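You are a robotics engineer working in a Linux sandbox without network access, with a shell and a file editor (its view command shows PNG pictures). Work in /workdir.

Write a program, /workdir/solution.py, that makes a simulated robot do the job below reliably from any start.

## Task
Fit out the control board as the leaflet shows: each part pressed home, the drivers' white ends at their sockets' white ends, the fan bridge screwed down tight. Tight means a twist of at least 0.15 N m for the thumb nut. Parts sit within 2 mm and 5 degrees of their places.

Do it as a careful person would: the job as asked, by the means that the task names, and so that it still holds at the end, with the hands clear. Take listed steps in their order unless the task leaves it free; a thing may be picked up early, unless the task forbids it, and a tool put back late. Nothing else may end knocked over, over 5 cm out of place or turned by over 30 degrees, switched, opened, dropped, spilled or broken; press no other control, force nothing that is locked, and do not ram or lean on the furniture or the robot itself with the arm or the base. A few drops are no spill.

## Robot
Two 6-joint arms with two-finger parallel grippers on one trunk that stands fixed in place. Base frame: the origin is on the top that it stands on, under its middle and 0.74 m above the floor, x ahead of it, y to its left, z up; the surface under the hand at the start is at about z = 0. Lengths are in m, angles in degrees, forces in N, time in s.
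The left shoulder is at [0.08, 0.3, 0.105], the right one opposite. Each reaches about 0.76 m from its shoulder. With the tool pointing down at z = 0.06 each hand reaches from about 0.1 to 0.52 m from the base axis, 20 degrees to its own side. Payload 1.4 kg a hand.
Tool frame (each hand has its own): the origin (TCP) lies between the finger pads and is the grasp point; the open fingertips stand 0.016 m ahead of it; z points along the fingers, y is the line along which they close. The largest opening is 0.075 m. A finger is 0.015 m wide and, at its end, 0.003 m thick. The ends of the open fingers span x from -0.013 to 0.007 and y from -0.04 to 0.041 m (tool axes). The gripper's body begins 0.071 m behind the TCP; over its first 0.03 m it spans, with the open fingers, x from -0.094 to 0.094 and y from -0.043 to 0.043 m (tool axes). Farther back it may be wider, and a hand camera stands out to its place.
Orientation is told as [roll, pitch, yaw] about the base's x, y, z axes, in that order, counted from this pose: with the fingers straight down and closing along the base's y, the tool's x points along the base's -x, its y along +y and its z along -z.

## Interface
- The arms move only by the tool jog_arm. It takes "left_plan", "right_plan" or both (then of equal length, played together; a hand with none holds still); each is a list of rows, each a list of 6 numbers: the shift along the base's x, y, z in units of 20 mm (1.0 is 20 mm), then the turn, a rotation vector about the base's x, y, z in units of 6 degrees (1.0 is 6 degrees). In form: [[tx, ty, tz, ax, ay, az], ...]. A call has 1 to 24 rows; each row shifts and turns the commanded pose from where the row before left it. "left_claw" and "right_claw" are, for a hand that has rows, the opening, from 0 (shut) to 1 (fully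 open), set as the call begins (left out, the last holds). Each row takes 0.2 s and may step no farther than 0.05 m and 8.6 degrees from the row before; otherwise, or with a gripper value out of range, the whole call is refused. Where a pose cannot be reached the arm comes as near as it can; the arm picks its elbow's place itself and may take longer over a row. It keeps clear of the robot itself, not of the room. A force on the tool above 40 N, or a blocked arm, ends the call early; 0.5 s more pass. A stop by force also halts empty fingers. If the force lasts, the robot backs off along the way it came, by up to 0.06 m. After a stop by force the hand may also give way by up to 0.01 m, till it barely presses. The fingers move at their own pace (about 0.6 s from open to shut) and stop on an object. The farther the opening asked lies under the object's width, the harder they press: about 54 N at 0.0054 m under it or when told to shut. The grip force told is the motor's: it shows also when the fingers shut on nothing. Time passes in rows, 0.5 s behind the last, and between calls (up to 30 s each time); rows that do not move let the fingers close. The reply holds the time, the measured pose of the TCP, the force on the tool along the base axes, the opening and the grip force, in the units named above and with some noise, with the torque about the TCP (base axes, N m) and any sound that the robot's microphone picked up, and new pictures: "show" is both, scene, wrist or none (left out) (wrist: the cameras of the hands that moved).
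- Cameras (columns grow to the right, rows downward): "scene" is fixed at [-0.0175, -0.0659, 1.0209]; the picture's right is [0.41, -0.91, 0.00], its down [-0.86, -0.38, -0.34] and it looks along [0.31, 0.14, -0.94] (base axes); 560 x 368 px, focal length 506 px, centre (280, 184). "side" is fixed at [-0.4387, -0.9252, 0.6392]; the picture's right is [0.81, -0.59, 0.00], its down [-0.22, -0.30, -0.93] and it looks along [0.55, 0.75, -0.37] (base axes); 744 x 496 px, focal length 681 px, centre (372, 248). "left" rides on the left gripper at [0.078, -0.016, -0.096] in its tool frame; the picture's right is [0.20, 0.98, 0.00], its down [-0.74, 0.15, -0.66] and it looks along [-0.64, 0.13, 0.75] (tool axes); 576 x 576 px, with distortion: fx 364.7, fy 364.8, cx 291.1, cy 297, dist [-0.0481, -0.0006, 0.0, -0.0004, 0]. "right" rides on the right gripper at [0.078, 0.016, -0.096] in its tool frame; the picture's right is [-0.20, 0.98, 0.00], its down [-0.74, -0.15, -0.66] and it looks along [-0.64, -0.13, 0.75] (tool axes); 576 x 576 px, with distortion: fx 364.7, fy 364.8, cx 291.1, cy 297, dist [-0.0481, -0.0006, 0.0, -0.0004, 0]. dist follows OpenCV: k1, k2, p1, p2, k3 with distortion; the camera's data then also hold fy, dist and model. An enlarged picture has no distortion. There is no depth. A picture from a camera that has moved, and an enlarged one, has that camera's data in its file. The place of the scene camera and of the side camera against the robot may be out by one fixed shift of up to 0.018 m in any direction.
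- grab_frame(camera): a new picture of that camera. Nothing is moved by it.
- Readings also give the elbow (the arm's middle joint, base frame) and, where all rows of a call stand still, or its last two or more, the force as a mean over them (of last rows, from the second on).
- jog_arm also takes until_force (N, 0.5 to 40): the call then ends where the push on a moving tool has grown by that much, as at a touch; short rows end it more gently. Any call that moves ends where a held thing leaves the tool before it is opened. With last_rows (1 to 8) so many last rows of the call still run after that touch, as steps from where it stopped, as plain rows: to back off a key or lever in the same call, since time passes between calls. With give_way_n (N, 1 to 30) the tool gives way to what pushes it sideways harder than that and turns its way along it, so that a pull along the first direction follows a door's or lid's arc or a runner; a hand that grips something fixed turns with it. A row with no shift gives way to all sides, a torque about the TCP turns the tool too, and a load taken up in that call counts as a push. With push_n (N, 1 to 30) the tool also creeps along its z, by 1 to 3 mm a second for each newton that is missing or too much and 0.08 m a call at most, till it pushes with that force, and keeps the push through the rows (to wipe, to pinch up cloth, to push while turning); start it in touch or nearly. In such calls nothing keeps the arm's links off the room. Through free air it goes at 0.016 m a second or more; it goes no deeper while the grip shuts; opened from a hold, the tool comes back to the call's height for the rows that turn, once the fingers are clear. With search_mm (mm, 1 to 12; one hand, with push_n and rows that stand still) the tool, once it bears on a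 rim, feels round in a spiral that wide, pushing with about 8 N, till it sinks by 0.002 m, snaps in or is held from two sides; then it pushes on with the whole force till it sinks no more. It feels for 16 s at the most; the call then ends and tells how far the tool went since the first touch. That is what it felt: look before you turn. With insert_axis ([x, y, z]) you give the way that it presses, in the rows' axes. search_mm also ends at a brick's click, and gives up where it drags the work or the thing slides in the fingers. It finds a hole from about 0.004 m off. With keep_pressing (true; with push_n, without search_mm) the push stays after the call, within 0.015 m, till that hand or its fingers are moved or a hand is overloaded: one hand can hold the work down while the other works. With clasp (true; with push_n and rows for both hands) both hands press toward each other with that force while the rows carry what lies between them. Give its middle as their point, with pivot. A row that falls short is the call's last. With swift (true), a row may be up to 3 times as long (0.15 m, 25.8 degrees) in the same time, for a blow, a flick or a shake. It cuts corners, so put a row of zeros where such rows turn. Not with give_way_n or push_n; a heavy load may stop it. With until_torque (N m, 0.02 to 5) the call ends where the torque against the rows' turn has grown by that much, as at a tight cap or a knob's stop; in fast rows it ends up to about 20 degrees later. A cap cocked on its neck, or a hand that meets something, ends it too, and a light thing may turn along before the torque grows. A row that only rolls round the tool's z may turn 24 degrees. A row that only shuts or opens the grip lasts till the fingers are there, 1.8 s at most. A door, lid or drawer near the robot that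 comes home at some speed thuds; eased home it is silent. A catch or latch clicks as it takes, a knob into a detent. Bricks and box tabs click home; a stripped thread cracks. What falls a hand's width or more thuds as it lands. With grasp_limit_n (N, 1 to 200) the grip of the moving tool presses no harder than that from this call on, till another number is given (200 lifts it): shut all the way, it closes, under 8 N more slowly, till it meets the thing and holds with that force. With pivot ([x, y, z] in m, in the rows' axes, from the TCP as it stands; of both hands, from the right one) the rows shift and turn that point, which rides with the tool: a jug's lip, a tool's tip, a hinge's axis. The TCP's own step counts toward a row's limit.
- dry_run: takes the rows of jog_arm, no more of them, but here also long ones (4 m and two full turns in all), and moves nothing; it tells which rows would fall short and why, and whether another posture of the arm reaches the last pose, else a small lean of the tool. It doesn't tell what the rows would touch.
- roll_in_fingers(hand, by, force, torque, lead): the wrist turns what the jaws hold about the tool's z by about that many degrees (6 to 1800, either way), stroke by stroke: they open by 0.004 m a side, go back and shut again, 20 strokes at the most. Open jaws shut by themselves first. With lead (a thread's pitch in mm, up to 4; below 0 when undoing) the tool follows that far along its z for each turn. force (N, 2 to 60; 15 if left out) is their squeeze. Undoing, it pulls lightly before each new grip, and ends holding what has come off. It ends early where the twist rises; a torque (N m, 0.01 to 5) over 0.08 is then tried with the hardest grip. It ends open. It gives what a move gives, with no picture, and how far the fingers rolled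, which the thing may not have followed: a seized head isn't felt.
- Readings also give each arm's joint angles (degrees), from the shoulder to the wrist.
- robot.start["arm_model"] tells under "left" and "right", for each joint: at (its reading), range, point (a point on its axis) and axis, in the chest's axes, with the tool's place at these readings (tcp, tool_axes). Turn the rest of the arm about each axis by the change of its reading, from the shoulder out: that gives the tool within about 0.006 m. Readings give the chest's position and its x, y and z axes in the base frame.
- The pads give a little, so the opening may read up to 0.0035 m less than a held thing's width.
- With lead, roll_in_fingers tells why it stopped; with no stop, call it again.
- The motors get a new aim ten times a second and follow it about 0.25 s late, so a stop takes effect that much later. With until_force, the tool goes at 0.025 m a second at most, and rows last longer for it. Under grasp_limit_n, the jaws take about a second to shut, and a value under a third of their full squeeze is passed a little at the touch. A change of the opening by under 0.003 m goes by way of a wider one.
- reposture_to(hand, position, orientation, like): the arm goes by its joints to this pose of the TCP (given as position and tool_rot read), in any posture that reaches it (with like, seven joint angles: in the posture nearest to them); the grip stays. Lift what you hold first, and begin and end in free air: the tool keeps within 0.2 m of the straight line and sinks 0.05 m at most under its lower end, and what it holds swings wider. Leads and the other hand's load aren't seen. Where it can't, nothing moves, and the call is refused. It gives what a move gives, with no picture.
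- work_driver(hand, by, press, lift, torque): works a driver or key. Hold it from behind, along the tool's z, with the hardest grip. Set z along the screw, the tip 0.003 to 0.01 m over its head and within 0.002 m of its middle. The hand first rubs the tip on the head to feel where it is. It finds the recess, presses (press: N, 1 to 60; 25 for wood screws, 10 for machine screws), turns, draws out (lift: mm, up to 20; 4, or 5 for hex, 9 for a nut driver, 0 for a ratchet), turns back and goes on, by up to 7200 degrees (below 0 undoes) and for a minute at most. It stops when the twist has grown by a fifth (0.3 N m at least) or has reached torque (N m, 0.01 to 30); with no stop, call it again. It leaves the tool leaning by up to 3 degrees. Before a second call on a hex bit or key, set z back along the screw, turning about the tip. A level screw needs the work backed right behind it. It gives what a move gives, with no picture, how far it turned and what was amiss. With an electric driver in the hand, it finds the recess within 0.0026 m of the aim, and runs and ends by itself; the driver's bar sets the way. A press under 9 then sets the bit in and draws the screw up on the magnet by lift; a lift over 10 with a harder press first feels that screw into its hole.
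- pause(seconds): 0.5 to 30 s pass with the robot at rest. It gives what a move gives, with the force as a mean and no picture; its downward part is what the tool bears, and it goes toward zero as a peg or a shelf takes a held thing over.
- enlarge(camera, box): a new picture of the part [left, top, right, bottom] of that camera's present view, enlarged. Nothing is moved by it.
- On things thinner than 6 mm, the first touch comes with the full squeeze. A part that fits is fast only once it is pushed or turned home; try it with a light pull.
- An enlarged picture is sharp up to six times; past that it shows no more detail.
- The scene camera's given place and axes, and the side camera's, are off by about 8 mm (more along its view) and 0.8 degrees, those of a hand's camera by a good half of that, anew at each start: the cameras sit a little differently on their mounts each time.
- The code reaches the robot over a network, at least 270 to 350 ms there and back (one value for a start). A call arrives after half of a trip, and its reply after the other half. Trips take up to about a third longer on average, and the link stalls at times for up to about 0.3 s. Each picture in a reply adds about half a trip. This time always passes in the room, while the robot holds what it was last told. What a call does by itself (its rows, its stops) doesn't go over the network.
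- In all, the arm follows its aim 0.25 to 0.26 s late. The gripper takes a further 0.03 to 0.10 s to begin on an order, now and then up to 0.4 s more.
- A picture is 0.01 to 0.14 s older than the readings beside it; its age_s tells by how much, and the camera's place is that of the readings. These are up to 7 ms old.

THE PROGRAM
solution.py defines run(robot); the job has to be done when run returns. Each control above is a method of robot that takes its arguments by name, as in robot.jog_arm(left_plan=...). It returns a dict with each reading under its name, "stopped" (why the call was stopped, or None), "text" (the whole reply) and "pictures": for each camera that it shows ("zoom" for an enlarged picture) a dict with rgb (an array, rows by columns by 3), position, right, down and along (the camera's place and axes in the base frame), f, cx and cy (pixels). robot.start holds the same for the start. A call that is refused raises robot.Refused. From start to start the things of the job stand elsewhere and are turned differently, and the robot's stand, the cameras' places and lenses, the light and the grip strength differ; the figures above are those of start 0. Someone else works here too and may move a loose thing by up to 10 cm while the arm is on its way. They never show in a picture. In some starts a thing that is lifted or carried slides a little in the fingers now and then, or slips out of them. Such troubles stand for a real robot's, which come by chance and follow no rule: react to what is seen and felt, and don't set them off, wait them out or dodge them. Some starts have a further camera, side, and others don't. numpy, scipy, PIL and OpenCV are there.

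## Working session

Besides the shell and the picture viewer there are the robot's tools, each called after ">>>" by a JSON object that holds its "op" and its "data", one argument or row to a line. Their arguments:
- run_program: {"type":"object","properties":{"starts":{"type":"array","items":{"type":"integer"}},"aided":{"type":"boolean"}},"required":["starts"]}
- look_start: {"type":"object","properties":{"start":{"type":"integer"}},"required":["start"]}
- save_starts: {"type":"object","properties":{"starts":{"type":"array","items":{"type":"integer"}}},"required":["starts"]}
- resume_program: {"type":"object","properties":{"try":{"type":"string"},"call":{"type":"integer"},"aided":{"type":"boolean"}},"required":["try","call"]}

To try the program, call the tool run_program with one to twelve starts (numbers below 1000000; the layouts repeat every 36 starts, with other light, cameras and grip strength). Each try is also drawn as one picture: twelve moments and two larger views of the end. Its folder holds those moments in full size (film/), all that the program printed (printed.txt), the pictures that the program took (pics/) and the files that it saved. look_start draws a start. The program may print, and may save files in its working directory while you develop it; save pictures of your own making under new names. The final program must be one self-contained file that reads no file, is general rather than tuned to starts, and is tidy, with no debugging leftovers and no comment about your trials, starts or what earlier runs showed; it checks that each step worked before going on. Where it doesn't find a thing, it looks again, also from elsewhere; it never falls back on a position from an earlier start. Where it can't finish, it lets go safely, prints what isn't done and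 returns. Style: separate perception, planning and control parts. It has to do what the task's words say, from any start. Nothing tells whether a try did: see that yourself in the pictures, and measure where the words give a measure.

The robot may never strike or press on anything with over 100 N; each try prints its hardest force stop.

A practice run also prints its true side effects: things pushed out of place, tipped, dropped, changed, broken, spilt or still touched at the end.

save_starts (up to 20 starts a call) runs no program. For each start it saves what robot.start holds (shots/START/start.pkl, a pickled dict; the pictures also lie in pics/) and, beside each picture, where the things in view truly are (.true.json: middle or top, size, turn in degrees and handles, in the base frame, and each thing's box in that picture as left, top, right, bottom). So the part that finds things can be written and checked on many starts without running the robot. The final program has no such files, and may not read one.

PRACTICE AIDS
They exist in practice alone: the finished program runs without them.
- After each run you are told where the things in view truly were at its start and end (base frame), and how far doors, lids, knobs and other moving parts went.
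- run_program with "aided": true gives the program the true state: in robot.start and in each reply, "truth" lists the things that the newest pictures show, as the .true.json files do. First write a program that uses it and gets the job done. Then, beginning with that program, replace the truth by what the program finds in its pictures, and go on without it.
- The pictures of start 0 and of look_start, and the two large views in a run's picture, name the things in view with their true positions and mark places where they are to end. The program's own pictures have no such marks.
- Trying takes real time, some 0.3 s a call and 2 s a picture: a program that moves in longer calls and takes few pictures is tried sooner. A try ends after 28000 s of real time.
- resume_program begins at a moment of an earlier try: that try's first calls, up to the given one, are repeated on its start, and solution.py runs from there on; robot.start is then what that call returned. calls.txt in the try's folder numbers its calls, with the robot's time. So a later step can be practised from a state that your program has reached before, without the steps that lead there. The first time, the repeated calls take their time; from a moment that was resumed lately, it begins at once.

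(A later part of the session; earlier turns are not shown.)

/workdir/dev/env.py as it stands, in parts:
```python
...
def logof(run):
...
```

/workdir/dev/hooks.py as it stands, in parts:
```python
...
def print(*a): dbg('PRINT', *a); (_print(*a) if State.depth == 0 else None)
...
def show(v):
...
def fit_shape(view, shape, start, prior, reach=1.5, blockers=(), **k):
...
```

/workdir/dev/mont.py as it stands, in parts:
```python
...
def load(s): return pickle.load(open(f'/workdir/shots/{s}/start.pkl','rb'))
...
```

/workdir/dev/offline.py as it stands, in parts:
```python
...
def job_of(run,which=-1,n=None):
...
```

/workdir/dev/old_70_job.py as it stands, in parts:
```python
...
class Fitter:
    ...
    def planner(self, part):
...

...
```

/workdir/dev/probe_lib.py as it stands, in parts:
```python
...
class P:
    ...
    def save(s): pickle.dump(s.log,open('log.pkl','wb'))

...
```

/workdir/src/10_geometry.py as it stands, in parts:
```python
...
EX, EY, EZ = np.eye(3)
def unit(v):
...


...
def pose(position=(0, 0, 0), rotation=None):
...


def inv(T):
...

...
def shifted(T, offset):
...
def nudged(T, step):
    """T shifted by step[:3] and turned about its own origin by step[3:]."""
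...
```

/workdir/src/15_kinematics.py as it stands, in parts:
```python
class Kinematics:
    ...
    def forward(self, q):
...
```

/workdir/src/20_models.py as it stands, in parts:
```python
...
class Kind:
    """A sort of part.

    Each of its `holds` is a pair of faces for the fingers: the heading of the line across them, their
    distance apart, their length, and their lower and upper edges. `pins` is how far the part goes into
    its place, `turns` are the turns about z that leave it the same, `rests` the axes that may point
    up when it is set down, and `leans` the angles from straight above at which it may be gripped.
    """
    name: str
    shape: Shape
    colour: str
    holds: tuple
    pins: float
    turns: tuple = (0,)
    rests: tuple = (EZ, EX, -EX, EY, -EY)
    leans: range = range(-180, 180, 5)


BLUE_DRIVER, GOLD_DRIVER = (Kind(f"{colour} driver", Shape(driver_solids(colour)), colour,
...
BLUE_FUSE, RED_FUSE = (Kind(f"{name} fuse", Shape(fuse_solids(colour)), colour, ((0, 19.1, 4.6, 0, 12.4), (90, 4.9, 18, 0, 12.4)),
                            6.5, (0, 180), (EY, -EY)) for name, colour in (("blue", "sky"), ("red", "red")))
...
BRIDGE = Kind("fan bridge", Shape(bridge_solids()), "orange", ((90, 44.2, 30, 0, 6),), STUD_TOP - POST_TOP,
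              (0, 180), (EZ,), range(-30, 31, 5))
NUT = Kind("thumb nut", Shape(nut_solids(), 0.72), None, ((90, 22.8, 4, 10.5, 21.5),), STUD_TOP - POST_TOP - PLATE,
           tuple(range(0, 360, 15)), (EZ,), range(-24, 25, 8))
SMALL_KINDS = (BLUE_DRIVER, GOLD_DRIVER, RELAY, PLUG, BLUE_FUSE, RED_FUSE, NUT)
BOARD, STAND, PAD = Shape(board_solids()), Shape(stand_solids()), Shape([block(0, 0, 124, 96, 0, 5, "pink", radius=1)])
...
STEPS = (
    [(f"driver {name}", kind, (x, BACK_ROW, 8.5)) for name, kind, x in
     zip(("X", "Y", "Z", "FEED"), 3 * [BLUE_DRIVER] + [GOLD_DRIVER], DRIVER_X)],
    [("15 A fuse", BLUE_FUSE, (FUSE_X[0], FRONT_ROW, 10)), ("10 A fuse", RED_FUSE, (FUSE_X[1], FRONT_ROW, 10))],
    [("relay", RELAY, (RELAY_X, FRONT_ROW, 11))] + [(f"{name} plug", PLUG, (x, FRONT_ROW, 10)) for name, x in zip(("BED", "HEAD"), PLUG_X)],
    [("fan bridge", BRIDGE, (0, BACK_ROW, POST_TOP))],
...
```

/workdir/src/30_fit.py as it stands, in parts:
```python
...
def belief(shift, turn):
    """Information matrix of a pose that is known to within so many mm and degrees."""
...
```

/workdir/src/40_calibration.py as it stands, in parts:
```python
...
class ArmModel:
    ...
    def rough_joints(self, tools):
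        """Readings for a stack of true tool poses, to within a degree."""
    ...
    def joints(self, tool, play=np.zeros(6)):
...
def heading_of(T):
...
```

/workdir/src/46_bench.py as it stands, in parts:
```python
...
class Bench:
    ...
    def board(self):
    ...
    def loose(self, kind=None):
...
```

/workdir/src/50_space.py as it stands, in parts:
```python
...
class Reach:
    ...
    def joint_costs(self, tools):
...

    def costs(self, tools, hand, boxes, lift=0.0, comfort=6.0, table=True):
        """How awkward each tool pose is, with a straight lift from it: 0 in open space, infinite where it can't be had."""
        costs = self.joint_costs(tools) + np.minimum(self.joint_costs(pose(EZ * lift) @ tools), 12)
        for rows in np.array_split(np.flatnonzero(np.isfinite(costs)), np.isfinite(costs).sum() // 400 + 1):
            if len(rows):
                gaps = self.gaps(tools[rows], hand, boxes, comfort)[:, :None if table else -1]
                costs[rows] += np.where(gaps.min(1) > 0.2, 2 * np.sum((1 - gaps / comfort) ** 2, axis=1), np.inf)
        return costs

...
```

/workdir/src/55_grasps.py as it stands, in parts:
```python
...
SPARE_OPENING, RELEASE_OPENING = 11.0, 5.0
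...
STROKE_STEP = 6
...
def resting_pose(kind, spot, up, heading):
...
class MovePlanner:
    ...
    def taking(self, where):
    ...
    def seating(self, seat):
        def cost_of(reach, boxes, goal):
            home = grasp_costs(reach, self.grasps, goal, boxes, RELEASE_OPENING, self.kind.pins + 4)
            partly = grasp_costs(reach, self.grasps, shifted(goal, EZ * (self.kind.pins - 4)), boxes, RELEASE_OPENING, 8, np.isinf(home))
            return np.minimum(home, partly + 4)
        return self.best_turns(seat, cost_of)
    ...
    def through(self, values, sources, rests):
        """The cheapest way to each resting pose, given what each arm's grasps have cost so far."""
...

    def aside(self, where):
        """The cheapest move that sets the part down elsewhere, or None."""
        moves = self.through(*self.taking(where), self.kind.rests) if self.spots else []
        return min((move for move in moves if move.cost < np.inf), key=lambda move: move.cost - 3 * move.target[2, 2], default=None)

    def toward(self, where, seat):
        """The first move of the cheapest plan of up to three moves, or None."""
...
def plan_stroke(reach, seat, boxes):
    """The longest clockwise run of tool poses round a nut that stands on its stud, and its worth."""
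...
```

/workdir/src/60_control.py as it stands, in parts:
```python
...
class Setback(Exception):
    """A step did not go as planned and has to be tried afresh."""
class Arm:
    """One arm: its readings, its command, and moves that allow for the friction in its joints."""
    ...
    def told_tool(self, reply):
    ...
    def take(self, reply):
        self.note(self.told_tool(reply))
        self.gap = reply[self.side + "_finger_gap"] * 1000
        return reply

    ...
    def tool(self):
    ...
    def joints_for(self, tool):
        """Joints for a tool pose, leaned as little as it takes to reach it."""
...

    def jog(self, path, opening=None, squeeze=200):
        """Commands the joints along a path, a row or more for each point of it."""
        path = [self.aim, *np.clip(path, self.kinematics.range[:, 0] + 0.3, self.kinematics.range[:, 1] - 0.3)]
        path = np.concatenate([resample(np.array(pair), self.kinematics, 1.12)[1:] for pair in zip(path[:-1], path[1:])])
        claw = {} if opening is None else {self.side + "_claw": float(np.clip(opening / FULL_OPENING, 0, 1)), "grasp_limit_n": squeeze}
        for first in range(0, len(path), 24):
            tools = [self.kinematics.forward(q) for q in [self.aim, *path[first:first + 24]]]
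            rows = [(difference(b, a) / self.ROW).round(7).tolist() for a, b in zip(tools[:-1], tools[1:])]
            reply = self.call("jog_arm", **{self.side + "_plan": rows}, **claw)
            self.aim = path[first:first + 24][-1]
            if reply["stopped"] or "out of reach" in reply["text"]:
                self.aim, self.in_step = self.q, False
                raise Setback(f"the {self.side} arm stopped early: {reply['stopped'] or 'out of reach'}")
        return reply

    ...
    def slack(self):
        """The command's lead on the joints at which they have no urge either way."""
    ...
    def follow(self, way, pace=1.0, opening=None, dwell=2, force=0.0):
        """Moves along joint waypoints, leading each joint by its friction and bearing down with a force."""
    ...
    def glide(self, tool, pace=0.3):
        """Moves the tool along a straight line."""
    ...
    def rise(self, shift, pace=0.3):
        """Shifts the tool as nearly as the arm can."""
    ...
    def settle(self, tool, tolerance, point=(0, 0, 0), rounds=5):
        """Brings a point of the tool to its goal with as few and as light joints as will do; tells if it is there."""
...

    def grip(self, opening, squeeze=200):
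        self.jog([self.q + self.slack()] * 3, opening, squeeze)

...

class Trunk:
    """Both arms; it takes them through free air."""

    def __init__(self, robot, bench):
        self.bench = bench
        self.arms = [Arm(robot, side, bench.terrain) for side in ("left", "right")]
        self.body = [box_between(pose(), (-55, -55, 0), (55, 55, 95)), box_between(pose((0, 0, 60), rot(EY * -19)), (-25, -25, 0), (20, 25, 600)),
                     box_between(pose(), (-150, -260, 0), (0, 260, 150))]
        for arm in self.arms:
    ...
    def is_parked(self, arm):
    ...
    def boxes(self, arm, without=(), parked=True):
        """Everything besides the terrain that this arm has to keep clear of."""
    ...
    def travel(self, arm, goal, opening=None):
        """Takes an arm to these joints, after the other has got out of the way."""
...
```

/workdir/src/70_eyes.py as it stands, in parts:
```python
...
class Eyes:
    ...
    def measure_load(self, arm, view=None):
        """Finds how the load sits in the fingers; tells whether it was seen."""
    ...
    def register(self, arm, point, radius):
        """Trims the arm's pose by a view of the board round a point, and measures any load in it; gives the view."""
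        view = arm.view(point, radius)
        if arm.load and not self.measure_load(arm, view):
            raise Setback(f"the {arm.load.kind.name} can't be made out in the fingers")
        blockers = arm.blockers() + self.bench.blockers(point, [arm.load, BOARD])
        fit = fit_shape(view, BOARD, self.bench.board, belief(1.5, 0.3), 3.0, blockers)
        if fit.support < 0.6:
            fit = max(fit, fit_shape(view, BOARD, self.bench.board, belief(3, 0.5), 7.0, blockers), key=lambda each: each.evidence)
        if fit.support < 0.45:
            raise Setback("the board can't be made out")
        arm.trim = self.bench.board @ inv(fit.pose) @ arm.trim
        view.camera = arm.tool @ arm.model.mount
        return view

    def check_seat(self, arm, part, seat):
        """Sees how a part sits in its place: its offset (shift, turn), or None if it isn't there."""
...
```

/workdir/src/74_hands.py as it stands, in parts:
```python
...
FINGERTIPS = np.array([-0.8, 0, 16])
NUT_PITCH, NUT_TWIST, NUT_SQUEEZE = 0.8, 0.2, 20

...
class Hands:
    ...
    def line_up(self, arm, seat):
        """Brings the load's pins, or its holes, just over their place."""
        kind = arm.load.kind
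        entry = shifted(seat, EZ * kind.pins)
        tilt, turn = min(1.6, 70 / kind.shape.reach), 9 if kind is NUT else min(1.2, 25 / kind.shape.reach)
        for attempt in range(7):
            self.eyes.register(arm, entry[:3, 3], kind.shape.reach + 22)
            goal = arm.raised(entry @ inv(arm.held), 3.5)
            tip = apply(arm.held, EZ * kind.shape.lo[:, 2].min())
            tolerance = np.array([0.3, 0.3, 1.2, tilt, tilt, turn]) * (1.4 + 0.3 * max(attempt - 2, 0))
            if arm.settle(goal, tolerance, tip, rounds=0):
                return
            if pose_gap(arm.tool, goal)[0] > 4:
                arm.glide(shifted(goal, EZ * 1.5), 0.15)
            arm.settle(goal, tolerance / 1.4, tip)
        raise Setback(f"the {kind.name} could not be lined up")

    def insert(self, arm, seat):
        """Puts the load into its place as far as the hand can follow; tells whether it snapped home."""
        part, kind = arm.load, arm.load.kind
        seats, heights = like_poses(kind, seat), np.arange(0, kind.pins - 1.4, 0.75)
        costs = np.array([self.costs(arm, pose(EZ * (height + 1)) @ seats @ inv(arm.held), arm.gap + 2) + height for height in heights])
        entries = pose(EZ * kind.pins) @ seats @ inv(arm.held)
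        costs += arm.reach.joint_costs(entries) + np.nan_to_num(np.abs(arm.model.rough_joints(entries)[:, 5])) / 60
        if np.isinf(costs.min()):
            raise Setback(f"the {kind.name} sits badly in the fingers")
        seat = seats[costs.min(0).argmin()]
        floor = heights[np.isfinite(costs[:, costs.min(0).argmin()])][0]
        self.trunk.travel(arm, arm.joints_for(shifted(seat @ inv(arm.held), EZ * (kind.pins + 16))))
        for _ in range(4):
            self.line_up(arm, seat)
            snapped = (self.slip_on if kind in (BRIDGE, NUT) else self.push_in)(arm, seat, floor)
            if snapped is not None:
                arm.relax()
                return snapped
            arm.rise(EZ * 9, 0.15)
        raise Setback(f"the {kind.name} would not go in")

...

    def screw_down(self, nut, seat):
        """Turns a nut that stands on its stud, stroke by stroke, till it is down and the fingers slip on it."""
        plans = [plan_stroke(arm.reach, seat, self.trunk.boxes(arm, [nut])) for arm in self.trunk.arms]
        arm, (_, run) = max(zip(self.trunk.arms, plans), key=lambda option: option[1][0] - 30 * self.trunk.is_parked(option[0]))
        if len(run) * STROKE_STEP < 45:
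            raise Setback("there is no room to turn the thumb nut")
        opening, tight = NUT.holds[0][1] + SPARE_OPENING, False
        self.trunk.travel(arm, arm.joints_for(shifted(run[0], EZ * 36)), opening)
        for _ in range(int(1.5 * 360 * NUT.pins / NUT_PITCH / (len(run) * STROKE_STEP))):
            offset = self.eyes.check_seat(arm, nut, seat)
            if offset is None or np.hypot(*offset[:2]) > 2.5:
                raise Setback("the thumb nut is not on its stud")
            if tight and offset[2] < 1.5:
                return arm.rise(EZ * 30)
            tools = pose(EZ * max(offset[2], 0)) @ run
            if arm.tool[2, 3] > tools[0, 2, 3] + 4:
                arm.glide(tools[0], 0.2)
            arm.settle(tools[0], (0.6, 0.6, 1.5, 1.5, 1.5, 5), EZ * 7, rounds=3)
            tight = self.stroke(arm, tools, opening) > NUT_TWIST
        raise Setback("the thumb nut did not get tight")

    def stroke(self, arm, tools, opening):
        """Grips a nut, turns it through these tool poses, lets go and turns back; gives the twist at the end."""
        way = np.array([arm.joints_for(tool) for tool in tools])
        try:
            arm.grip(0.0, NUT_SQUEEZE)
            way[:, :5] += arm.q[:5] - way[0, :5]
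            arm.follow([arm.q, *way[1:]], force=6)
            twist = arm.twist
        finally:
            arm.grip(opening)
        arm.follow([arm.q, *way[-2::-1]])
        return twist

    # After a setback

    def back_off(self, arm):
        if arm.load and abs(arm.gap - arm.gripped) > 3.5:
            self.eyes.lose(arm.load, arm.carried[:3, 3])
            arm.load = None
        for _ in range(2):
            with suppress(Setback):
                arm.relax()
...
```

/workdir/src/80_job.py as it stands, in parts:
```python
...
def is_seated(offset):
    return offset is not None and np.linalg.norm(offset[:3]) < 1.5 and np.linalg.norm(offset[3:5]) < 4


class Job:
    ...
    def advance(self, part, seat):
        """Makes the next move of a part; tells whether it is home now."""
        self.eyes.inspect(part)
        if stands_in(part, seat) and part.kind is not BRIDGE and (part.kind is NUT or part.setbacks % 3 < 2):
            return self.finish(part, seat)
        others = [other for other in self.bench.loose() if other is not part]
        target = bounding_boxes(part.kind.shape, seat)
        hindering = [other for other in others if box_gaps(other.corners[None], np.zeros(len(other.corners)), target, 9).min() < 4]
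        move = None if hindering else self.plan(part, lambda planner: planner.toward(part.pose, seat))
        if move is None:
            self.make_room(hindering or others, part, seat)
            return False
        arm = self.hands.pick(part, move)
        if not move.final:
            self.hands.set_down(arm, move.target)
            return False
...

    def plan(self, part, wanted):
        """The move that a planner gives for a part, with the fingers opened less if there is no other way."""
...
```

>>> {"op": "run_program", "data": {
  "starts": [1]
}}

```text
start 1: the program ran to its end; ended at 178 s after 105 calls; force stops 0; side effects: none; picture: runs/017_start1/film.png
truly, at the start (base frame, m): fan bridge middle [0.417, 0.223, 0.008], turned -91.0 degrees; stepper driver middle [0.363, 0.326, 0.012], turned -123.0 degrees; stepper driver middle [0.165, 0.182, 0.017], turned -71.0 degrees; stepper driver middle [0.236, 0.225, 0.017], turned -33.0 degrees; stepper driver middle [0.337, 0.165, 0.012], turned -98.0 degrees; terminal plug middle [0.407, -0.206, 0.012], turned -2.0 degrees; terminal plug middle [0.252, -0.122, 0.012], turned 5.0 degrees; blade fuse middle [0.378, -0.15, 0.002], turned -152.0 degrees; blade fuse middle [0.379, -0.266, 0.002], turned 146.0 degrees; plug-in relay middle [0.25, -0.032, 0.017], turned -152.0 degrees; thumb nut middle [0.279, 0.089, 0.011], turned -145.0 degrees; thumb nut middle [0.371, -0.337, 0.011], turned -145.0 degrees; parts stand middle [0.29, -0.23, 0.008], turned -90.0 degrees; magnifying glass middle [0.57, 0.33, 0.009], turned 176.0 degrees; turntable platter middle [0.408, 0.465, 0.018], turned 20.0 degrees; scrap tray middle [0.275, -0.42, 0.014], turned -90.0 degrees
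truly, at the end (base frame, m): fan bridge middle [0.417, 0.223, 0.008], turned -91.0 degrees; stepper driver middle [0.363, 0.326, 0.012], turned -123.0 degrees; stepper driver middle [0.165, 0.182, 0.017], turned -71.0 degrees; stepper driver middle [0.236, 0.225, 0.017], turned -33.0 degrees; stepper driver middle [0.337, 0.165, 0.012], turned -98.0 degrees; terminal plug middle [0.407, -0.206, 0.012], turned -2.0 degrees; terminal plug middle [0.252, -0.122, 0.012], turned 5.0 degrees; blade fuse middle [0.378, -0.15, 0.002], turned -152.0 degrees; blade fuse middle [0.379, -0.266, 0.002], turned 146.0 degrees; plug-in relay middle [0.25, -0.032, 0.017], turned -152.0 degrees; thumb nut middle [0.279, 0.089, 0.011], turned -145.0 degrees; thumb nut middle [0.371, -0.337, 0.011], turned -145.0 degrees; parts stand middle [0.29, -0.23, 0.008], turned -90.0 degrees; antistatic pad middle [0.218, 0.221, 0.003], turned -104.0 degrees; scrap tray middle [0.275, -0.42, 0.014], turned -90.0 degrees; leaflet middle [0.572, -0.026, 0.133], turned -92.0 degrees
```

```bash
cd /workdir && cut -c1-140 runs/017_start1/debug.txt
```

```text
   1    4  goal [ 48.  38.  50.  79.  87. -45.] tool [379.19 -20.16 138.31]
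   2    6  hold [-0.09 -0.19  0.07  0.5   0.01  0.11] [1.9, -0.8, 1.7]
   3    7  hold [-0.09 -0.19  0.07  0.5   0.01  0.11] [1.9, -1.1, 0.7]
   4    9  hold [-0.09 -0.18  0.03  0.53  0.01  0.11] [1.5, -0.6, 1.7]
   5   10  hold [-0.08 -0.15 -0.02  0.55  0.01  0.12] [1.0, -2.0, 0.8]
   6   12  hold [-0.08 -0.15 -0.02  0.55  0.01  0.12] [2.3, -1.4, 0.0]
   7   14  hold [-0.09 -0.13 -0.06  0.56  0.01  0.11] [0.4, -1.5, 0.6]
   8   15  hold [-0.09 -0.12 -0.1   0.59  0.01  0.11] [2.1, -1.2, 0.7]
   9   17  hold [-0.08 -0.09 -0.14  0.61  0.01  0.12] [0.9, -0.4, 0.9]
  10   19  hold [-0.06 -0.2   0.06  0.45  0.09  0.14] [1.2, -0.9, 0.9]
  11   21  hold [-0.06 -0.18  0.02  0.47  0.08  0.14] [0.7, -1.4, 0.8]
  12   22  recentre [ 0.03  0.01  0.03 -0.11  0.08  0.04]
  13   24  recentre [ 0.01 -0.02  0.04 -0.02  0.    0.01]
  14   26  recentre [ 0.   -0.01  0.04 -0.03  0.    0.  ]
  15   27  recentre [0. 0. 0. 0. 0. 0.]
  16   29  recentre [0. 0. 0. 0. 0. 0.]
  17   31  recentre [-0.01  0.03 -0.08  0.05 -0.   -0.01]
  18   32  nudge4 [ 0.01  0.04  0.04  0.06  0.   -0.01]
  19   34  nudge4 [-0.04  0.02  0.38 -0.61 -0.08 -0.  ]
  20   36  nudge4 [ 0.03 -0.08  0.27 -0.19  0.15  0.01]
  21   37  nudge4 [-0.03 -0.12  1.25 -0.99 -0.15 -0.03]
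  22   39  nudge4 [ 0.01  0.22 -0.37  0.43  0.02  0.07]
  23   41  nudge4 [-0.07 -0.15  0.74 -0.87 -0.01 -0.02]
  24   42  nudge2 [-0.02  0.3   0.15  0.11  0.02 -0.01]
  25   44  nudge2 [ 0.1  -0.01 -0.46  0.33 -0.    0.02]
  26   46  nudge2 [-0.02  0.63 -0.16  0.23  0.02 -0.02]
  27   47  nudge2 [ 0.   -0.07 -0.24  0.02  0.    0.04]
  28   49  nudge2 [-0.01  0.33 -0.03  0.12 -0.   -0.07]
  29   51  nudge2 [-0.02 -0.28  0.6  -0.25 -0.07 -0.02]
  30   52  hold [-0.01  0.03 -0.67  0.34 -0.   -0.01] [-0.9, 0.9, -1.6]
  31   54  hold [-0.01  0.03 -0.67  0.34 -0.   -0.01] [-0.6, 2.1, -1.3]
  32   55  hold [-0.01  0.02 -0.63  0.31 -0.   -0.01] [-0.5, 1.0, -1.3]
  33   56  hold [ 0.   -0.01 -0.56  0.27  0.    0.  ] [-0.3, 1.1, -1.0]
  34   58  hold [ 0.   -0.01 -0.56  0.27  0.    0.  ] [-1.5, 1.1, -1.3]
  35   60  hold [-0.   -0.04 -0.48  0.22 -0.   -0.  ] [-0.1, 1.7, -1.5]
  36   62  goal [ 48.  44.  40.  80.  87. -45.] tool [396.09 -39.59 136.85]
  37   64  hold [ 0.   -0.11 -0.36  0.16  0.    0.04] [3.2, -2.0, 1.6]
  38   65  hold [ 0.   -0.11 -0.36  0.16  0.    0.04] [2.0, -2.2, 1.3]
  39   66  hold [-0.01 -0.08 -0.42  0.18 -0.    0.03] [3.0, -2.5, 1.6]
  40   68  hold [-0.01 -0.08 -0.42  0.18 -0.    0.03] [2.7, -3.2, 2.3]
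  41   70  hold [-0.01 -0.08 -0.42  0.18 -0.    0.03] [2.0, -3.0, 0.2]
  42   71  hold [-0.   -0.06 -0.42  0.17 -0.    0.03] [1.9, -2.6, 1.3]
  43   73  hold [-0.03 -0.2  -0.18 -0.   -0.08  0.03] [2.2, -2.5, 2.1]
  44   75  hold [-0.04 -0.17 -0.24  0.02 -0.08  0.02] [2.2, -2.5, 1.3]
  45   77  hold [-0.04 -0.17 -0.24  0.02 -0.08  0.02] [2.4, -2.2, 1.1]
  46   79  hold [-0.04 -0.17 -0.24  0.02 -0.08  0.02] [1.7, -1.8, 0.7]
  47   80  recentre [-0.03 -0.05  0.62 -0.21 -0.05  0.02]
  48   82  recentre [ 0.01  0.13  0.    0.15  0.   -0.04]
  49   84  recentre [-0.02 -0.02  0.06 -0.04 -0.   -0.02]
  50   85  recentre [0. 0. 0. 0. 0. 0.]
  51   87  recentre [ 0.01 -0.03  0.05 -0.02  0.    0.01]
  52   89  recentre [0. 0. 0. 0. 0. 0.]
  53   90  nudge4 [-0.   -0.01 -0.04  0.26 -0.07 -0.03]
  54   92  nudge4 [ 0.11 -0.05  0.23 -0.54  0.08  0.06]
  55   94  nudge4 [-0.22  0.16 -0.77  0.96 -0.08 -0.07]
  56   95  nudge4 [-0.06 -0.02  0.28 -0.12  0.01  0.01]
  57   97  nudge4 [ 0.04 -0.   -0.53  0.6   0.08  0.02]
  58   98  nudge4 [ 0.04 -0.08  0.3  -0.36  0.01  0.06]
  59  100  nudge2 [-0.03 -0.    0.1   0.04 -0.01 -0.05]
  60  102  nudge2 [-0.03 -0.57  1.78 -0.93 -0.01 -0.08]
  61  104  nudge2 [ 0.1   0.03  0.32 -0.28 -0.04  0.1 ]
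  62  106  nudge2 [ 0.04 -0.12  0.63 -0.3   0.08  0.  ]
  63  108  nudge2 [ 0.05 -0.06  1.2  -0.79 -0.06  0.  ]
  64  109  nudge2 [-0.04 -0.29  0.71 -0.27 -0.01 -0.06]
  65  111  hold [ 0.06  0.13 -0.84  0.41  0.01  0.05] [-3.0, 3.8, -2.9]
  66  112  hold [ 0.04  0.06 -0.69  0.33  0.01  0.04] [-2.3, 3.7, -2.6]
  67  114  hold [ 0.04 -0.01 -0.55  0.26  0.01  0.04] [-2.8, 3.1, -3.1]
  68  115  hold [ 0.04 -0.02 -0.51  0.23  0.01  0.04] [-2.1, 3.2, -2.6]
  69  117  hold [ 0.03 -0.07 -0.41  0.17  0.01  0.03] [-2.2, 3.9, -2.6]
  70  118  hold [ 0.02  0.02 -0.55  0.3  -0.07  0.01] [-2.5, 2.6, -2.6]
  71  122  goal [30. 20. 80. 72. 93.  0.] tool [368.52 131.32 125.34]
  72  124  hold [ 0.06  0.06 -0.16  0.1   0.01  0.07] [-0.9, 0.4, -0.3]
  73  125  hold [ 0.06  0.06 -0.16  0.1   0.01  0.07] [-0.9, 0.4, -0.1]
  74  126  hold [ 0.06  0.06 -0.13  0.08  0.01  0.07] [-0.9, 0.1, -0.3]
  75  128  hold [ 0.06  0.06 -0.13  0.08  0.01  0.07] [0.5, 0.1, -0.8]
  76  130  hold [ 0.07  0.04 -0.11  0.07  0.02  0.08] [0.2, 0.6, -0.5]
  77  131  hold [ 0.06  0.02 -0.09  0.07  0.01  0.06] [-0.7, 0.1, 0.2]
  78  133  hold [ 0.06  0.02 -0.09  0.07  0.01  0.06] [-0.4, 0.3, -0.7]
  79  135  hold [ 0.06  0.02 -0.06  0.04  0.01  0.06] [-0.2, -0.2, 0.2]
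  80  137  hold [ 0.06  0.02 -0.06  0.04  0.01  0.06] [0.2, 1.4, -1.0]
  81  139  hold [ 0.06  0.02 -0.06  0.04  0.01  0.06] [-0.1, 0.3, -0.8]
  82  140  recentre [-0.07 -0.01  0.01 -0.01 -0.01 -0.07]
  83  142  recentre [0. 0. 0. 0. 0. 0.]
  84  144  recentre [-0.01  0.02 -0.03  0.01 -0.   -0.01]
  85  145  recentre [-0.   -0.1   0.13 -0.13 -0.   -0.  ]
  86  147  recentre [0. 0. 0. 0. 0. 0.]
  87  149  recentre [0. 0. 0. 0. 0. 0.]
  88  150  nudge4 [ 0.03  0.08 -0.07  0.58  0.01  0.03]
  89  152  nudge4 [ 0.06 -0.07  0.06 -0.19  0.01  0.06]
  90  154  nudge4 [-0.03  0.1  -0.18  0.58 -0.   -0.03]
  91  155  nudge4 [-0.03 -0.02  0.02 -0.1  -0.   -0.03]
  92  157  nudge4 [-0.02 -0.08  0.15  0.33 -0.   -0.02]
  93  158  nudge4 [-0.06 -0.   -0.08 -0.31  0.    0.04]
  94  160  nudge2 [ 0.05  0.3   0.03  0.07 -0.01 -0.05]
  95  162  nudge2 [ 0.01 -0.17 -0.02  0.1   0.01  0.11]
  96  164  nudge2 [-0.01  0.5  -0.05  0.15 -0.   -0.01]
  97  165  nudge2 [-0.06 -0.18 -0.02 -0.01 -0.01 -0.06]
  98  167  nudge2 [ 0.06  0.31 -0.07 -0.04  0.01  0.06]
  99  168  nudge2 [-0.02 -0.07  0.01  0.06 -0.   -0.02]
 100  170  hold [ 0.02 -0.23  0.02 -0.09  0.    0.02] [-1.0, 0.3, -0.3]
 101  171  hold [ 0.02 -0.23  0.02 -0.09  0.    0.02] [-1.0, -0.2, -1.0]
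 102  173  hold [ 0.02 -0.23  0.02 -0.09  0.    0.02] [-0.5, -0.5, 0.0]
 103  174  hold [ 0.02 -0.21  0.01 -0.1   0.    0.02] [-0.6, 1.2, -1.0]
 104  176  hold [ 0.02 -0.21  0.01 -0.1   0.    0.02] [-0.4, -0.1, -1.1]
 105  178  hold [ 0.   -0.22  0.03 -0.11  0.    0.  ] [-1.3, -0.2, -0.2]
```

```bash
cd /workdir && cat > dev/drift.py <<'EOF'
exec(open('/workdir/dev/offline.py').read())
data=[]
for run in sys.argv[1:]:
    log=logof(run); job=job_of(run,0)
    for arm in job.trunk.arms:
        side=arm.side; K=arm.kinematics; cmd=None; q=None
        for t,k in log:
            if t=='state': s=k['arms'][side=='right']; cmd=K.forward(s['aim']) if s['in_step'] else None; q=s['q']
            if t!='call' or cmd is None: continue
            if k['name']=='reposture_to': cmd=None; continue
            rows=k['args'].get(side+'_plan')
            if not rows: continue
            cs=[]
            for r in rows: cmd=nudged(cmd,np.array(r)*Arm.ROW); cs.append(K.joints(cmd))
            q2=K.joints(arm.told_tool(k['reply']))
            if k['reply']['stopped']: cmd=None
            if len(rows)==4 and np.abs(cs[-1]-q).max()<1 and abs(cs[-2][2]-cs[-1][2])<0.01 and abs(cs[-1][2]-q[2])<0.1 and np.abs(cs[-2]-cs[-1]).max()>0.1:
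                data.append((q2[2]-q[2],*q,k['n']))
            q=q2
            if k['n']>(330 if run.startswith('015_start1') else 165 if run.startswith('015_start2') else 2000): break
d=np.array(data); np.save('/workdir/tmp/drift.npy',d)
for j,name in ((3,'q3'),(4,'q4'),(2,'q2'),(5,'q5')):
    print(name)
    for lo in range(-20,150,10):
        m=(d[:,j]>=lo)&(d[:,j]<lo+10)
        if m.sum()>2: print('  ',lo,m.sum(),'rms %.2f'%np.sqrt(np.mean(d[m,0]**2)))
EOF
python3 dev/drift.py 015_start1 015_start2 015_start3 014_start0 014_start1 014_start2 014_start4 2>&1 | tail -70
```

```text
q3
   40 78 rms 0.47
   50 50 rms 0.45
   60 96 rms 0.23
   70 11 rms 0.11
   80 20 rms 0.12
   90 10 rms 0.06
   100 47 rms 0.09
   110 26 rms 0.10
   120 6 rms 0.07
   130 18 rms 0.06
q4
   0 8 rms 0.05
   10 36 rms 0.10
   20 10 rms 0.10
   50 57 rms 0.15
   60 60 rms 0.22
   70 136 rms 0.40
   80 57 rms 0.39
q2
   0 26 rms 0.06
   10 64 rms 0.10
   20 20 rms 0.08
   30 91 rms 0.21
   40 132 rms 0.40
   50 29 rms 0.52
q5
   60 3 rms 0.19
   70 38 rms 0.19
   80 134 rms 0.37
   90 130 rms 0.32
   110 10 rms 0.18
   120 8 rms 0.08
   130 25 rms 0.07
   140 14 rms 0.11
```

```bash
cd /workdir && python3 - <<'EOF'
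import re
def sub(path, a, b, count=1):
    s=open(path).read(); assert a in s, (path, a); open(path,'w').write(s.replace(a,b,count))
# leeway per kind
sub('src/20_models.py','''    up when it is set down, and `leans` the angles from straight above at which it may be gripped.
''','''    up when it is set down, and `leans` the angles from straight above at which it may be gripped.
    `leeway` tells how closely it has to be lined up with its place: shift, tilt and turn.
''')
sub('src/20_models.py','''    leans: range = range(-180, 180, 5)
''','''    leans: range = range(-180, 180, 5)
    leeway: tuple = (0.3, 1.6, 1.2)
''')
sub('src/20_models.py','(0, 180), (EZ,), range(-30, 31, 5))','(0, 180), (EZ,), range(-30, 31, 5), (0.55, 0.8, 0.35))')
sub('src/20_models.py','(EZ,), range(-24, 25, 8))','(EZ,), range(-24, 25, 8), (0.3, 1.6, 9))')
sub('src/74_hands.py','''        tilt, turn = min(1.6, 70 / kind.shape.reach), 9 if kind is NUT else min(1.2, 25 / kind.shape.reach)
''','''        shift, tilt, turn = kind.leeway
''')
sub('src/74_hands.py','np.array([0.3, 0.3, 1.2, tilt, tilt, turn])','np.array([shift, shift, 1.5, tilt, tilt, turn])')
sub('src/80_job.py','''    return offset is not None and np.linalg.norm(offset[:3]) < 1.5 and np.linalg.norm(offset[3:5]) < 4''','''    return offset is not None and np.hypot(*offset[:2]) < 1.9 and abs(offset[2]) < 1.4 and np.linalg.norm(offset[3:5]) < 4''')
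# sway
sub('src/50_space.py','''    def costs(self, tools, hand, boxes, lift=0.0''','''    def sway(self, tools):
        """A cost for fine work with the elbow so straight that the arm sways."""
        return np.nan_to_num(np.maximum(72 - self.model.rough_joints(tools)[:, 2], 0) / 12) ** 2

    def costs(self, tools, hand, boxes, lift=0.0''')
sub('src/55_grasps.py','''            return np.minimum(home, partly + 4)''','''            return np.minimum(home, partly + 4) + np.minimum(reach.sway(goal @ self.grasps.poses), 5)''')
sub('src/74_hands.py','''        costs += arm.reach.joint_costs(entries) + np.nan_to_num''','''        costs += arm.reach.joint_costs(entries) + arm.reach.sway(entries) + np.nan_to_num''')
EOF
cat dev/env.py; grep -n "plan\|fuse\|SETBACK" runs/015_start21/debug.txt | head -30 | cut -c1-220; cat src/15_kinematics.py
```

```text
import sys,pickle,time,glob
sys.path.insert(0,'/workdir/dev')
for f in sorted(glob.glob('/workdir/src/*.py')): exec(compile(open(f).read(),f,'exec'))
from util import pics
from types import SimpleNamespace as NS
np.set_printoptions(precision=2,suppress=True,linewidth=170)
def unpack(p):
    return View(dict(rgb=cv2.imdecode(p['png'],1),f=p['f'],cx=p['cx'],cy=p['cy']),p['camera'])
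def logof(run):
    f=open(f'/workdir/runs/{run}/log.pkl','rb'); out=[]
    try:
        while True: out.append(pickle.load(f))
    except (EOFError,pickle.UnpicklingError): pass
    return out[0] if len(out)==1 and isinstance(out[0],list) else out
def bgr(view): return np.clip(view.rgb[...,::-1],0,255).astype(np.uint8).copy()
def draw(view,shape,T,im=None,col=(0,255,255),blockers=()):
    im=bgr(view) if im is None else im
    o=Outline(view,shape,T,3,blockers)
    for p in o.pixels: im[int(round(p[1])),int(round(p[0]))]=col
    return im
def tile(ims,c,out,sc=1):
    h=max(i.shape[0] for i in ims); w=max(i.shape[1] for i in ims); r=(len(ims)+c-1)//c
    m=np.zeros((r*h,c*w,3),np.uint8)
    for k,i in enumerate(ims): m[k//c*h:k//c*h+i.shape[0],k%c*w:k%c*w+i.shape[1]]=i
    cv2.imwrite(out,cv2.resize(m,None,fx=sc,fy=sc,interpolation=cv2.INTER_AREA))
import json
def picfile(f):
    p=json.load(open(f[:-4]+'.json')); p['rgb']=cv2.imread(f)[...,::-1].copy()
    for k in('position','right','down','along'): p[k]=np.array(p[k])
    return p
def scatter(series,xr,yr,size=(300,230),xstep=1,ystep=0.5,title=''):
    im=np.full((size[1],size[0],3),255,np.uint8)
    X=lambda x:int((x-xr[0])/(xr[1]-xr[0])*(size[0]-1)); Y=lambda y:int((yr[1]-y)/(yr[1]-yr[0])*(size[1]-1))
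    for x in np.arange(np.ceil(xr[0]/xstep)*xstep,xr[1],xstep): cv2.line(im,(X(x),0),(X(x),size[1]),(210,210,210) if abs(x)>1e-9 else (90,90,90))
    for y in np.arange(np.ceil(yr[0]/ystep)*ystep,yr[1],ystep): cv2.line(im,(0,Y(y)),(size[0],Y(y)),(210,210,210) if abs(y)>1e-9 else (90,90,90))
    for pts,col in series:
        for x,y in pts:
            if np.isfinite(x+y): cv2.circle(im,(X(x),Y(y)),2,col,-1)
    cv2.putText(im,title,(3,12),0,0.45,(0,0,0)); cv2.rectangle(im,(0,0),(size[0]-1,size[1]-1),(0,0,0))
    return im
5:  48  117   identify #3 blue fuse@[181.  -8.   7.] up[-0.  1.  0.] ev 158 lead 57 sup 0.90 low 5.1
12:  57  136   identify #10 red fuse@[294. 128.   8.] up[-0.  0. -1.] ev 119 lead 51 sup 0.73 low -1.4
24:  75  184  > fit 15 A fuse blue fuse [304.2  -3.4  25.6]
25:  75  184   > advance blue fuse@[181.  -8.   7.] up[-0.  1.  0.] [304.2  -3.4  25.6]
26:  77  190    identify #21 blue fuse@[180.  -8.   4.] up[-0.   1.   0.1] ev 134 lead 49 sup 0.90 low 1.8
27:  77  190    plan blue fuse@[180.  -8.   2.] up[-0.   1.   0.1]  -> Move(21.6 R w19+11 lean -3>0 [ 251. -153.] up[0. 1. 0.] org[ 6.2  0.  15. ])  
28:  77  190    > pick blue fuse@[180.  -8.   2.] up[-0.   1.   0.1] Move(21.6 R w19+11 lean -3>0 [ 251. -153.] up[0. 1. 0.] org[ 6.2  0.  15. ])
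31:  83  205     reach_round blue fuse@[180.  -8.   2.] up[-0.   1.   0.1] Move(21.6 R w19+11 lean -3>0 [ 251. -153.] up[0. 1. 0.] org[ 6.2  0.  15. ]) -> right err [ 0.7 -0.4 -1.  -0.2  0.1 -0.1] 
38:  95  226   > advance blue fuse@[ 249. -152.    3.] up[ 0.  1. -0.] [304.2  -3.4  25.6]
39:  97  228    identify #25 blue fuse@[ 250. -151.    2.] up[-0.  -1.   0.1] ev 155 lead 60 sup 0.76 low -0.3
40:  97  228    plan blue fuse@[ 250. -151.    3.] up[-0.  -1.   0.1]  -> Move(7.0 R w19+11 lean 34>-50 final up[0. 0. 1.] org[-3.3  0.  16. ])  
41:  97  228    > pick blue fuse@[ 250. -151.    3.] up[-0.  -1.   0.1] Move(7.0 R w19+11 lean 34>-50 final up[0. 0. 1.] org[-3.3  0.  16. ])
44: 105  244     reach_round blue fuse@[ 250. -151.    3.] up[-0.  -1.   0.1] Move(7.0 R w19+11 lean 34>-50 final up[0. 0. 1.] org[-3.3  0.  16. ]) -> right err [-0.1 -0.2 -1.  -0.1  0.3  0.2] 
61: 129  283    check_seat right blue fuse@[304.  -3.  33.] up[-0. -0.  1.] [304.2  -3.4  25.6] -> [ 0.24  0.93  4.53 -0.95  0.37  0.6 ]  
64: 131  287    check_seat right blue fuse@[304.  -2.  33.] up[ 0. -0.  1.] [304.2  -3.4  25.6] -> [ 0.16  0.69  4.02 -0.99  1.18 -0.22]  
65: 131  287    > press right blue fuse@[304.  -3.  33.] up[ 0. -0.  1.] [303.4  -3.4  54. ]
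74: 142  304    check_seat right blue fuse@[304.  -3.  33.] up[ 0. -0.  1.] [304.2  -3.4  25.6] -> [-0.33 -0.05  0.41  0.16  0.83  0.17]  
77: 142  304  > fit 10 A fuse red fuse [305.1 -36.4  25.6]
78: 142  304   > advance red fuse@[294. 128.  10.] up[-0.  0. -1.] [305.1 -36.4  25.6]
79: 145  312    identify #40 red fuse@[293. 129.  10.] up[ 0. -0. -1.] ev 120 lead 44 sup 0.71 low 0.2
80: 145  312    plan red fuse@[293. 129.  10.] up[ 0. -0. -1.]  -> None  (cpu 8)
81: 145  312    > make_room (blue driver@[118.   1.  12.] up[ 0. -0.  1.] relay@[ 240. -331.   17.] up[-0.  0.  1.] plug@[ 240. -220.   12.] up[ 0. -0.  1.]) red fuse@[293. 129.  10.] up[ 0. -0. -1.] [305.1 -36.4  25.6]
83: 147  324     plan fan bridge@[390. 200.   8.] up[-0.  0.  1.]  -> None  
85: 149  327     plan gold driver@[262. 176.  17.] up[-0. -0.  1.]  -> Move(8.2 L w15+11 lean 5>5 [160.  90.] up[ 0. -0.  1.] org[-2.6  0.  16. ])  
96: 166  362   > advance red fuse@[293. 129.  10.] up[ 0. -0. -1.] [305.1 -36.4  25.6]
97: 168  364    identify #46 red fuse@[293. 128.   9.] up[ 0. -0. -1.] ev 123 lead 54 sup 0.69 low -0.4
98: 168  364    plan red fuse@[293. 128.  10.] up[ 0. -0. -1.]  -> None  (cpu 8)
99: 168  364    > make_room (blue driver@[118.   1.  12.] up[ 0. -0.  1.] relay@[ 240. -331.   17.] up[-0.  0.  1.] plug@[ 240. -220.   12.] up[ 0. -0.  1.]) red fuse@[293. 128.  10.] up[ 0. -0. -1.] [305.1 -36.4  25.6]
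101: 170  376     plan fan bridge@[389. 199.   8.] up[-0.  0.  1.]  -> None  
102: 170  376    SETBACK in make_room (blue driver@[118.   1.  12.] up[ 0. -0.  1.] relay@[ 240. -331.   17.] up[-0.  0.  1.] plug@[ 240. -220.   12.] up[ 0. -0.  1.]) red fuse@[293. 128.  10.] up[ 0. -0. -1.] [305.1 -36


class Kinematics:
    """The six joints of one arm in closed form."""

    def __init__(self, model, chest):
        moving = [i for i, (lo, hi) in enumerate(model["range"]) if hi - lo > 5]
        self.at, self.range = np.array(model["at"])[moving], np.array(model["range"])[moving]
        self.points = (np.array(model["point"])[moving] + chest) * 1000
        self.axes = unit(np.array(model["axis"], float)[moving])
        self.tool = pose((np.array(model["tcp"]) + chest) * 1000, Rotation.from_matrix(np.array(model["tool_axes"]).T).as_matrix())
        P, A = self.points, self.axes
        wrist = P[4] + A[4] * ((P[5] - P[4]) @ A[4])
        self.wrist = apply(inv(self.tool), wrist)
        self.base = np.array([P[0, 0], P[0, 1], P[1, 2]])
        self.shoulder = np.linalg.norm((P[1] - P[0])[:2])
        self.upper, self.fore, self.hand = (np.linalg.norm(v) for v in (P[2] - P[1], P[3] - P[2], wrist - P[3]))
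        raw = self._angles(self.tool)
        side = np.array([-np.sin(raw[0]), np.cos(raw[0]), 0])
        self.sign = np.sign([A[0, 2], *(A[1:4] @ side), A[4] @ np.cross(side, EZ), A[5] @ self.tool[:3, 2]])
        self.zero = self.at - self.sign * np.degrees(raw)

    def _angles(self, tools):
        R = tools[..., :3, :3]
        wrist = tools[..., :3, 3] + R @ self.wrist - self.base
        heading = np.arctan2(wrist[..., 1], wrist[..., 0])
        out = np.stack([np.cos(heading), np.sin(heading), 0 * heading], -1)
        along = R[..., 2]
        lean = np.arcsin(np.clip(along[..., 1] * out[..., 0] - along[..., 0] * out[..., 1], -1, 1))
        dip = np.arctan2(-along[..., 2], np.sum(along * out, -1))
        dip = np.where(dip < -np.pi / 2, dip + 2 * np.pi, dip)
        r = np.sum(wrist * out, -1) - self.shoulder - self.hand * np.cos(dip)
        h = wrist[..., 2] + self.hand * np.sin(dip)
        fold = (r * r + h * h - self.upper ** 2 - self.fore ** 2) / (2 * self.upper * self.fore)
        elbow = np.arccos(np.where(np.abs(fold) <= 1, fold, np.nan))
        shoulder = -np.arctan2(h, r) - np.arctan2(self.fore * np.sin(elbow), self.upper + self.fore * fold)
        up = out * np.sin(dip)[..., None] + EZ * np.cos(dip)[..., None]
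        roll = np.arctan2(np.sum(up * R[..., 1], -1), -np.sum(up * R[..., 0], -1))
        return np.stack([heading, shoulder, elbow, dip - shoulder - elbow, lean, roll], -1)

    def joints(self, tools):
        """Joint angles for one tool pose or a stack of them; nan where out of reach."""
        return self.zero + self.sign * np.degrees(self._angles(tools))

    def margin(self, q):
        """Degrees that the joints keep from their limits (negative: out of reach)."""
        return np.nan_to_num(np.minimum(q - self.range[:, 0], self.range[:, 1] - q).min(-1), nan=-99.0)

    def chain(self, q):
        """A point on each joint's axis, each axis, and the tool pose."""
        T, points, axes = np.eye(4), [], []
        for point, axis, angle in zip(self.points, self.axes, q - self.at):
            points.append(apply(T, point))
            axes.append(T[:3, :3] @ axis)
            turn = rot(axis * angle)
            T = T @ pose(point - turn @ point, turn)
        return np.array(points), np.array(axes), T @ self.tool

    def forward(self, q):
        return self.chain(q)[2]

    def jacobian(self, q, point):
        """Shift of a point that rides with the tool, and the tool's turn, per degree of each joint."""
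        points, axes, _ = self.chain(q)
        return np.r_[np.radians(np.cross(axes, point - points)).T, axes.T]

    def limbs(self, tools):
        """Shoulder, elbow, forearm's end, wrist and wrist motor for a stack of tool poses."""
        heading, shoulder, elbow, bend = np.moveaxis(self._angles(tools)[..., :4, None], -2, 0)
        out = np.cos(heading) * EX + np.sin(heading) * EY
        dips = [shoulder, shoulder + elbow, shoulder + elbow + bend, shoulder + elbow + bend - np.pi / 2]
        links = [length * (out * np.cos(dip) - EZ * np.sin(dip))
                 for length, dip in zip((self.upper, self.fore, self.hand, 45.0), dips)]
        return np.cumsum(np.stack([self.base + self.shoulder * out] + links, -2), axis=-2)
```

```bash
cd /workdir && python3 - <<'EOF'
def sub(path, a, b, count=1):
    s=open(path).read(); assert a in s, (path, a); open(path,'w').write(s.replace(a,b,count))
s=open('src/74_hands.py').read()
a=s.index('    def screw_down('); b=s.index('    # After a setback')
s=s[:a]+'''    def screw_down(self, nut, seat):
        """Turns a nut that stands on its stud, stroke by stroke, till it is down and tight."""
        plans = [plan_stroke(arm.reach, seat, self.trunk.boxes(arm, [nut])) for arm in self.trunk.arms]
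        arm, (_, run) = max(zip(self.trunk.arms, plans), key=lambda option: option[1][0] - 30 * self.trunk.is_parked(option[0]))
        if len(run) * STROKE_STEP < 60:
            raise Setback("there is no room to turn the thumb nut")
        opening, tight, heights = NUT.holds[0][1] + SPARE_OPENING, False, []
        patience = int(2 * 360 / (len(run) * STROKE_STEP)) + 3
        self.trunk.travel(arm, arm.joints_for(shifted(run[0], EZ * 36)), opening)
        while len(heights) <= patience or min(heights[-patience:]) < min(heights[:-patience]) - 0.2:
            offset = self.eyes.check_seat(arm, nut, seat)
            if offset is None or np.hypot(*offset[:2]) > 3:
                raise Setback("the thumb nut is not on its stud")
            if tight and offset[2] < 1.8:
                return arm.rise(EZ * 30)
            heights.append(offset[2])
            tools = pose((*offset[:2], max(offset[2], 0))) @ run
            if arm.tool[2, 3] > tools[0, 2, 3] + 4:
                arm.glide(tools[0], 0.2)
            arm.settle(tools[0], (0.6, 0.6, 1.5, 1.5, 1.5, 5), EZ * 7, rounds=3)
            tight = self.stroke(arm, tools, opening, 5 if offset[2] < 2.8 else len(run))
        raise Setback("the thumb nut did not get tight")

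    def stroke(self, arm, tools, opening, at_a_time):
        """Grips a nut, turns it through these tool poses or till it is tight, lets go and turns back; tells if it is tight."""
        way, twists = np.array([arm.joints_for(tool) for tool in tools]), [0.0, 0.0]
        try:
            arm.grip(0.0)
            turning = way + (arm.q - way[0]) * (1, 1, 1, 1, 1, 0)
            for first in range(1, len(way), at_a_time):
                arm.follow([arm.q, *turning[first:first + at_a_time]], force=6)
                twists.append(arm.torque[2])
                if min(twists[-2:]) > NUT_TWIST:
                    break
        finally:
            arm.grip(opening)
        arm.follow([arm.q, *way[:first + at_a_time - 1][::-1]])
        return min(twists[-2:]) > NUT_TWIST

'''+s[b:]
s=s.replace("NUT_PITCH, NUT_TWIST, NUT_SQUEEZE = 0.8, 0.2, 20","NUT_TWIST = 0.23  # N m as read; friction in the wrist takes a little of it")
open('src/74_hands.py','w').write(s)

s=open('src/60_control.py').read()
a=s.index('    def grip('); b=s.index('class Trunk')
s=s[:a]+'''    def grip(self, opening):
        self.jog([self.q + self.slack()] * 3, opening)


'''+s[b:]
s=s.replace("def jog(self, path, opening=None, squeeze=200):","def jog(self, path, opening=None):").replace(', "grasp_limit_n": squeeze}','}')
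s=s.replace('''        self.gap = reply[self.side + "_finger_gap"] * 1000
''','''        self.gap, self.torque = reply[self.side + "_finger_gap"] * 1000, reply[self.side + "_torque"]
''')
open('src/60_control.py','w').write(s)

sub('src/70_eyes.py','''        """Trims the arm's pose by a view of the board round a point, and measures any load in it; gives the view."""
        view = arm.view(point, radius)
        if arm.load and not self.measure_load(arm, view):
            raise Setback(f"the {arm.load.kind.name} can't be made out in the fingers")
        blockers = arm.blockers() + self.bench.blockers(point, [arm.load, BOARD])
        fit = fit_shape(view, BOARD, self.bench.board, belief(1.5, 0.3), 3.0, blockers)
        if fit.support < 0.6:
            fit = max(fit, fit_shape(view, BOARD, self.bench.board, belief(3, 0.5), 7.0, blockers), key=lambda each: each.evidence)
        if fit.support < 0.45:
            raise Setback("the board can't be made out")
        arm.trim = self.bench.board @ inv(fit.pose) @ arm.trim
        view.camera = arm.tool @ arm.model.mount
        return view
''','''        """Trims the arm's pose by a view of the board, or the bridge on it, and measures any load; gives the view."""
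        view = arm.view(point, radius)
        if arm.load and not self.measure_load(arm, view):
            raise Setback(f"the {arm.load.kind.name} can't be made out in the fingers")
        bridges = [(BRIDGE.shape, part.pose) for part in self.bench.parts if part.home and part.kind is BRIDGE]
        for shape, where in [(BOARD, self.bench.board), *bridges]:
            blockers = arm.blockers() + self.bench.blockers(point, [arm.load, shape])
            fit = fit_shape(view, shape, where, belief(1.5, 0.3), 3.0, blockers)
            if fit.support < 0.6:
                fit = max(fit, fit_shape(view, shape, where, belief(3, 0.5), 7.0, blockers), key=lambda each: each.evidence)
            if fit.support > 0.45 and fit.points > 40:
                arm.trim = where @ inv(fit.pose) @ arm.trim
                view.camera = arm.tool @ arm.model.mount
                return view
        raise Setback("the board can't be made out")
''')
sub('src/55_grasps.py','''    def aside(self, where):
        """The cheapest move that sets the part down elsewhere, or None."""
        moves = self.through(*self.taking(where), self.kind.rests) if self.spots else []
        return min((move for move in moves if move.cost < np.inf), key=lambda move: move.cost - 3 * move.target[2, 2], default=None)
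''','''    def aside(self, where, slant=0.0):
        """The best move that sets the part down elsewhere, or None; set down on a slant, it tips the rest of the way."""
        rests = [unit(up + slant * where[2, :3]) for up in self.kind.rests] + [-EZ] * int(where[2, 2] < -0.9)
        moves = self.through(*self.taking(where), rests) if self.spots else []
        return min((move for move in moves if move.cost < np.inf), key=lambda move: move.cost - 12 * move.target[2, 2], default=None)
''')
sub('src/80_job.py','''        move = None if hindering else self.plan(part, lambda planner: planner.toward(part.pose, seat))
''','''        move = None if hindering else self.plan(part, lambda planner: planner.toward(part.pose, seat))
        if move is None and not hindering and part.pose[2, 2] < 0.9:
            move = self.plan(part, lambda planner: planner.aside(part.pose, 0.45))
''')
EOF
cat > /tmp/t.py <<'EOF'
exec(open('/workdir/dev/offline.py').read())
job=job_of('015_start21',n=145)
part=job.bench.loose(RED_FUSE)[0]; print(show(part)); seat=job.bench.board@pose(STEPS[1][1][2])
print(show(job.plan(part,lambda p:p.toward(part.pose,seat))))
m=job.plan(part,lambda p:p.aside(part.pose,0.45)); print(show(m), m.target[2,:3])
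for k in range(3):
    part.pose=m.target if m.target[2,2]<-0.9 else resting_pose(part.kind,m.target[:3,3],EY*np.sign(m.target[2,1]),heading_of(m.target))
    m=job.plan(part,lambda p:p.toward(part.pose,seat)); print('toward',show(m))
    if m is None: m=job.plan(part,lambda p:p.aside(part.pose,0.45)); print(show(m), m.target[2,:3])
    if m.final: break
EOF
python3 /tmp/t.py
```

```text
red fuse@[294. 128.  10.] up[-0.  0. -1.]
None
Move(10.5 L w5+11 lean 6>66 [189. -72.] up[-0. -1. -0.] org[-1.5 -0.   8.8]) [-0.   -0.91 -0.41]
toward Move(21.4 L w19+11 lean 0>0 [188. -73.] up[0. 1. 0.] org[ 6.2  0.  15. ])
toward Move(7.7 R w19+11 lean 35>-55 final up[0. 0. 1.] org[-0.9  0.  17.1])
```

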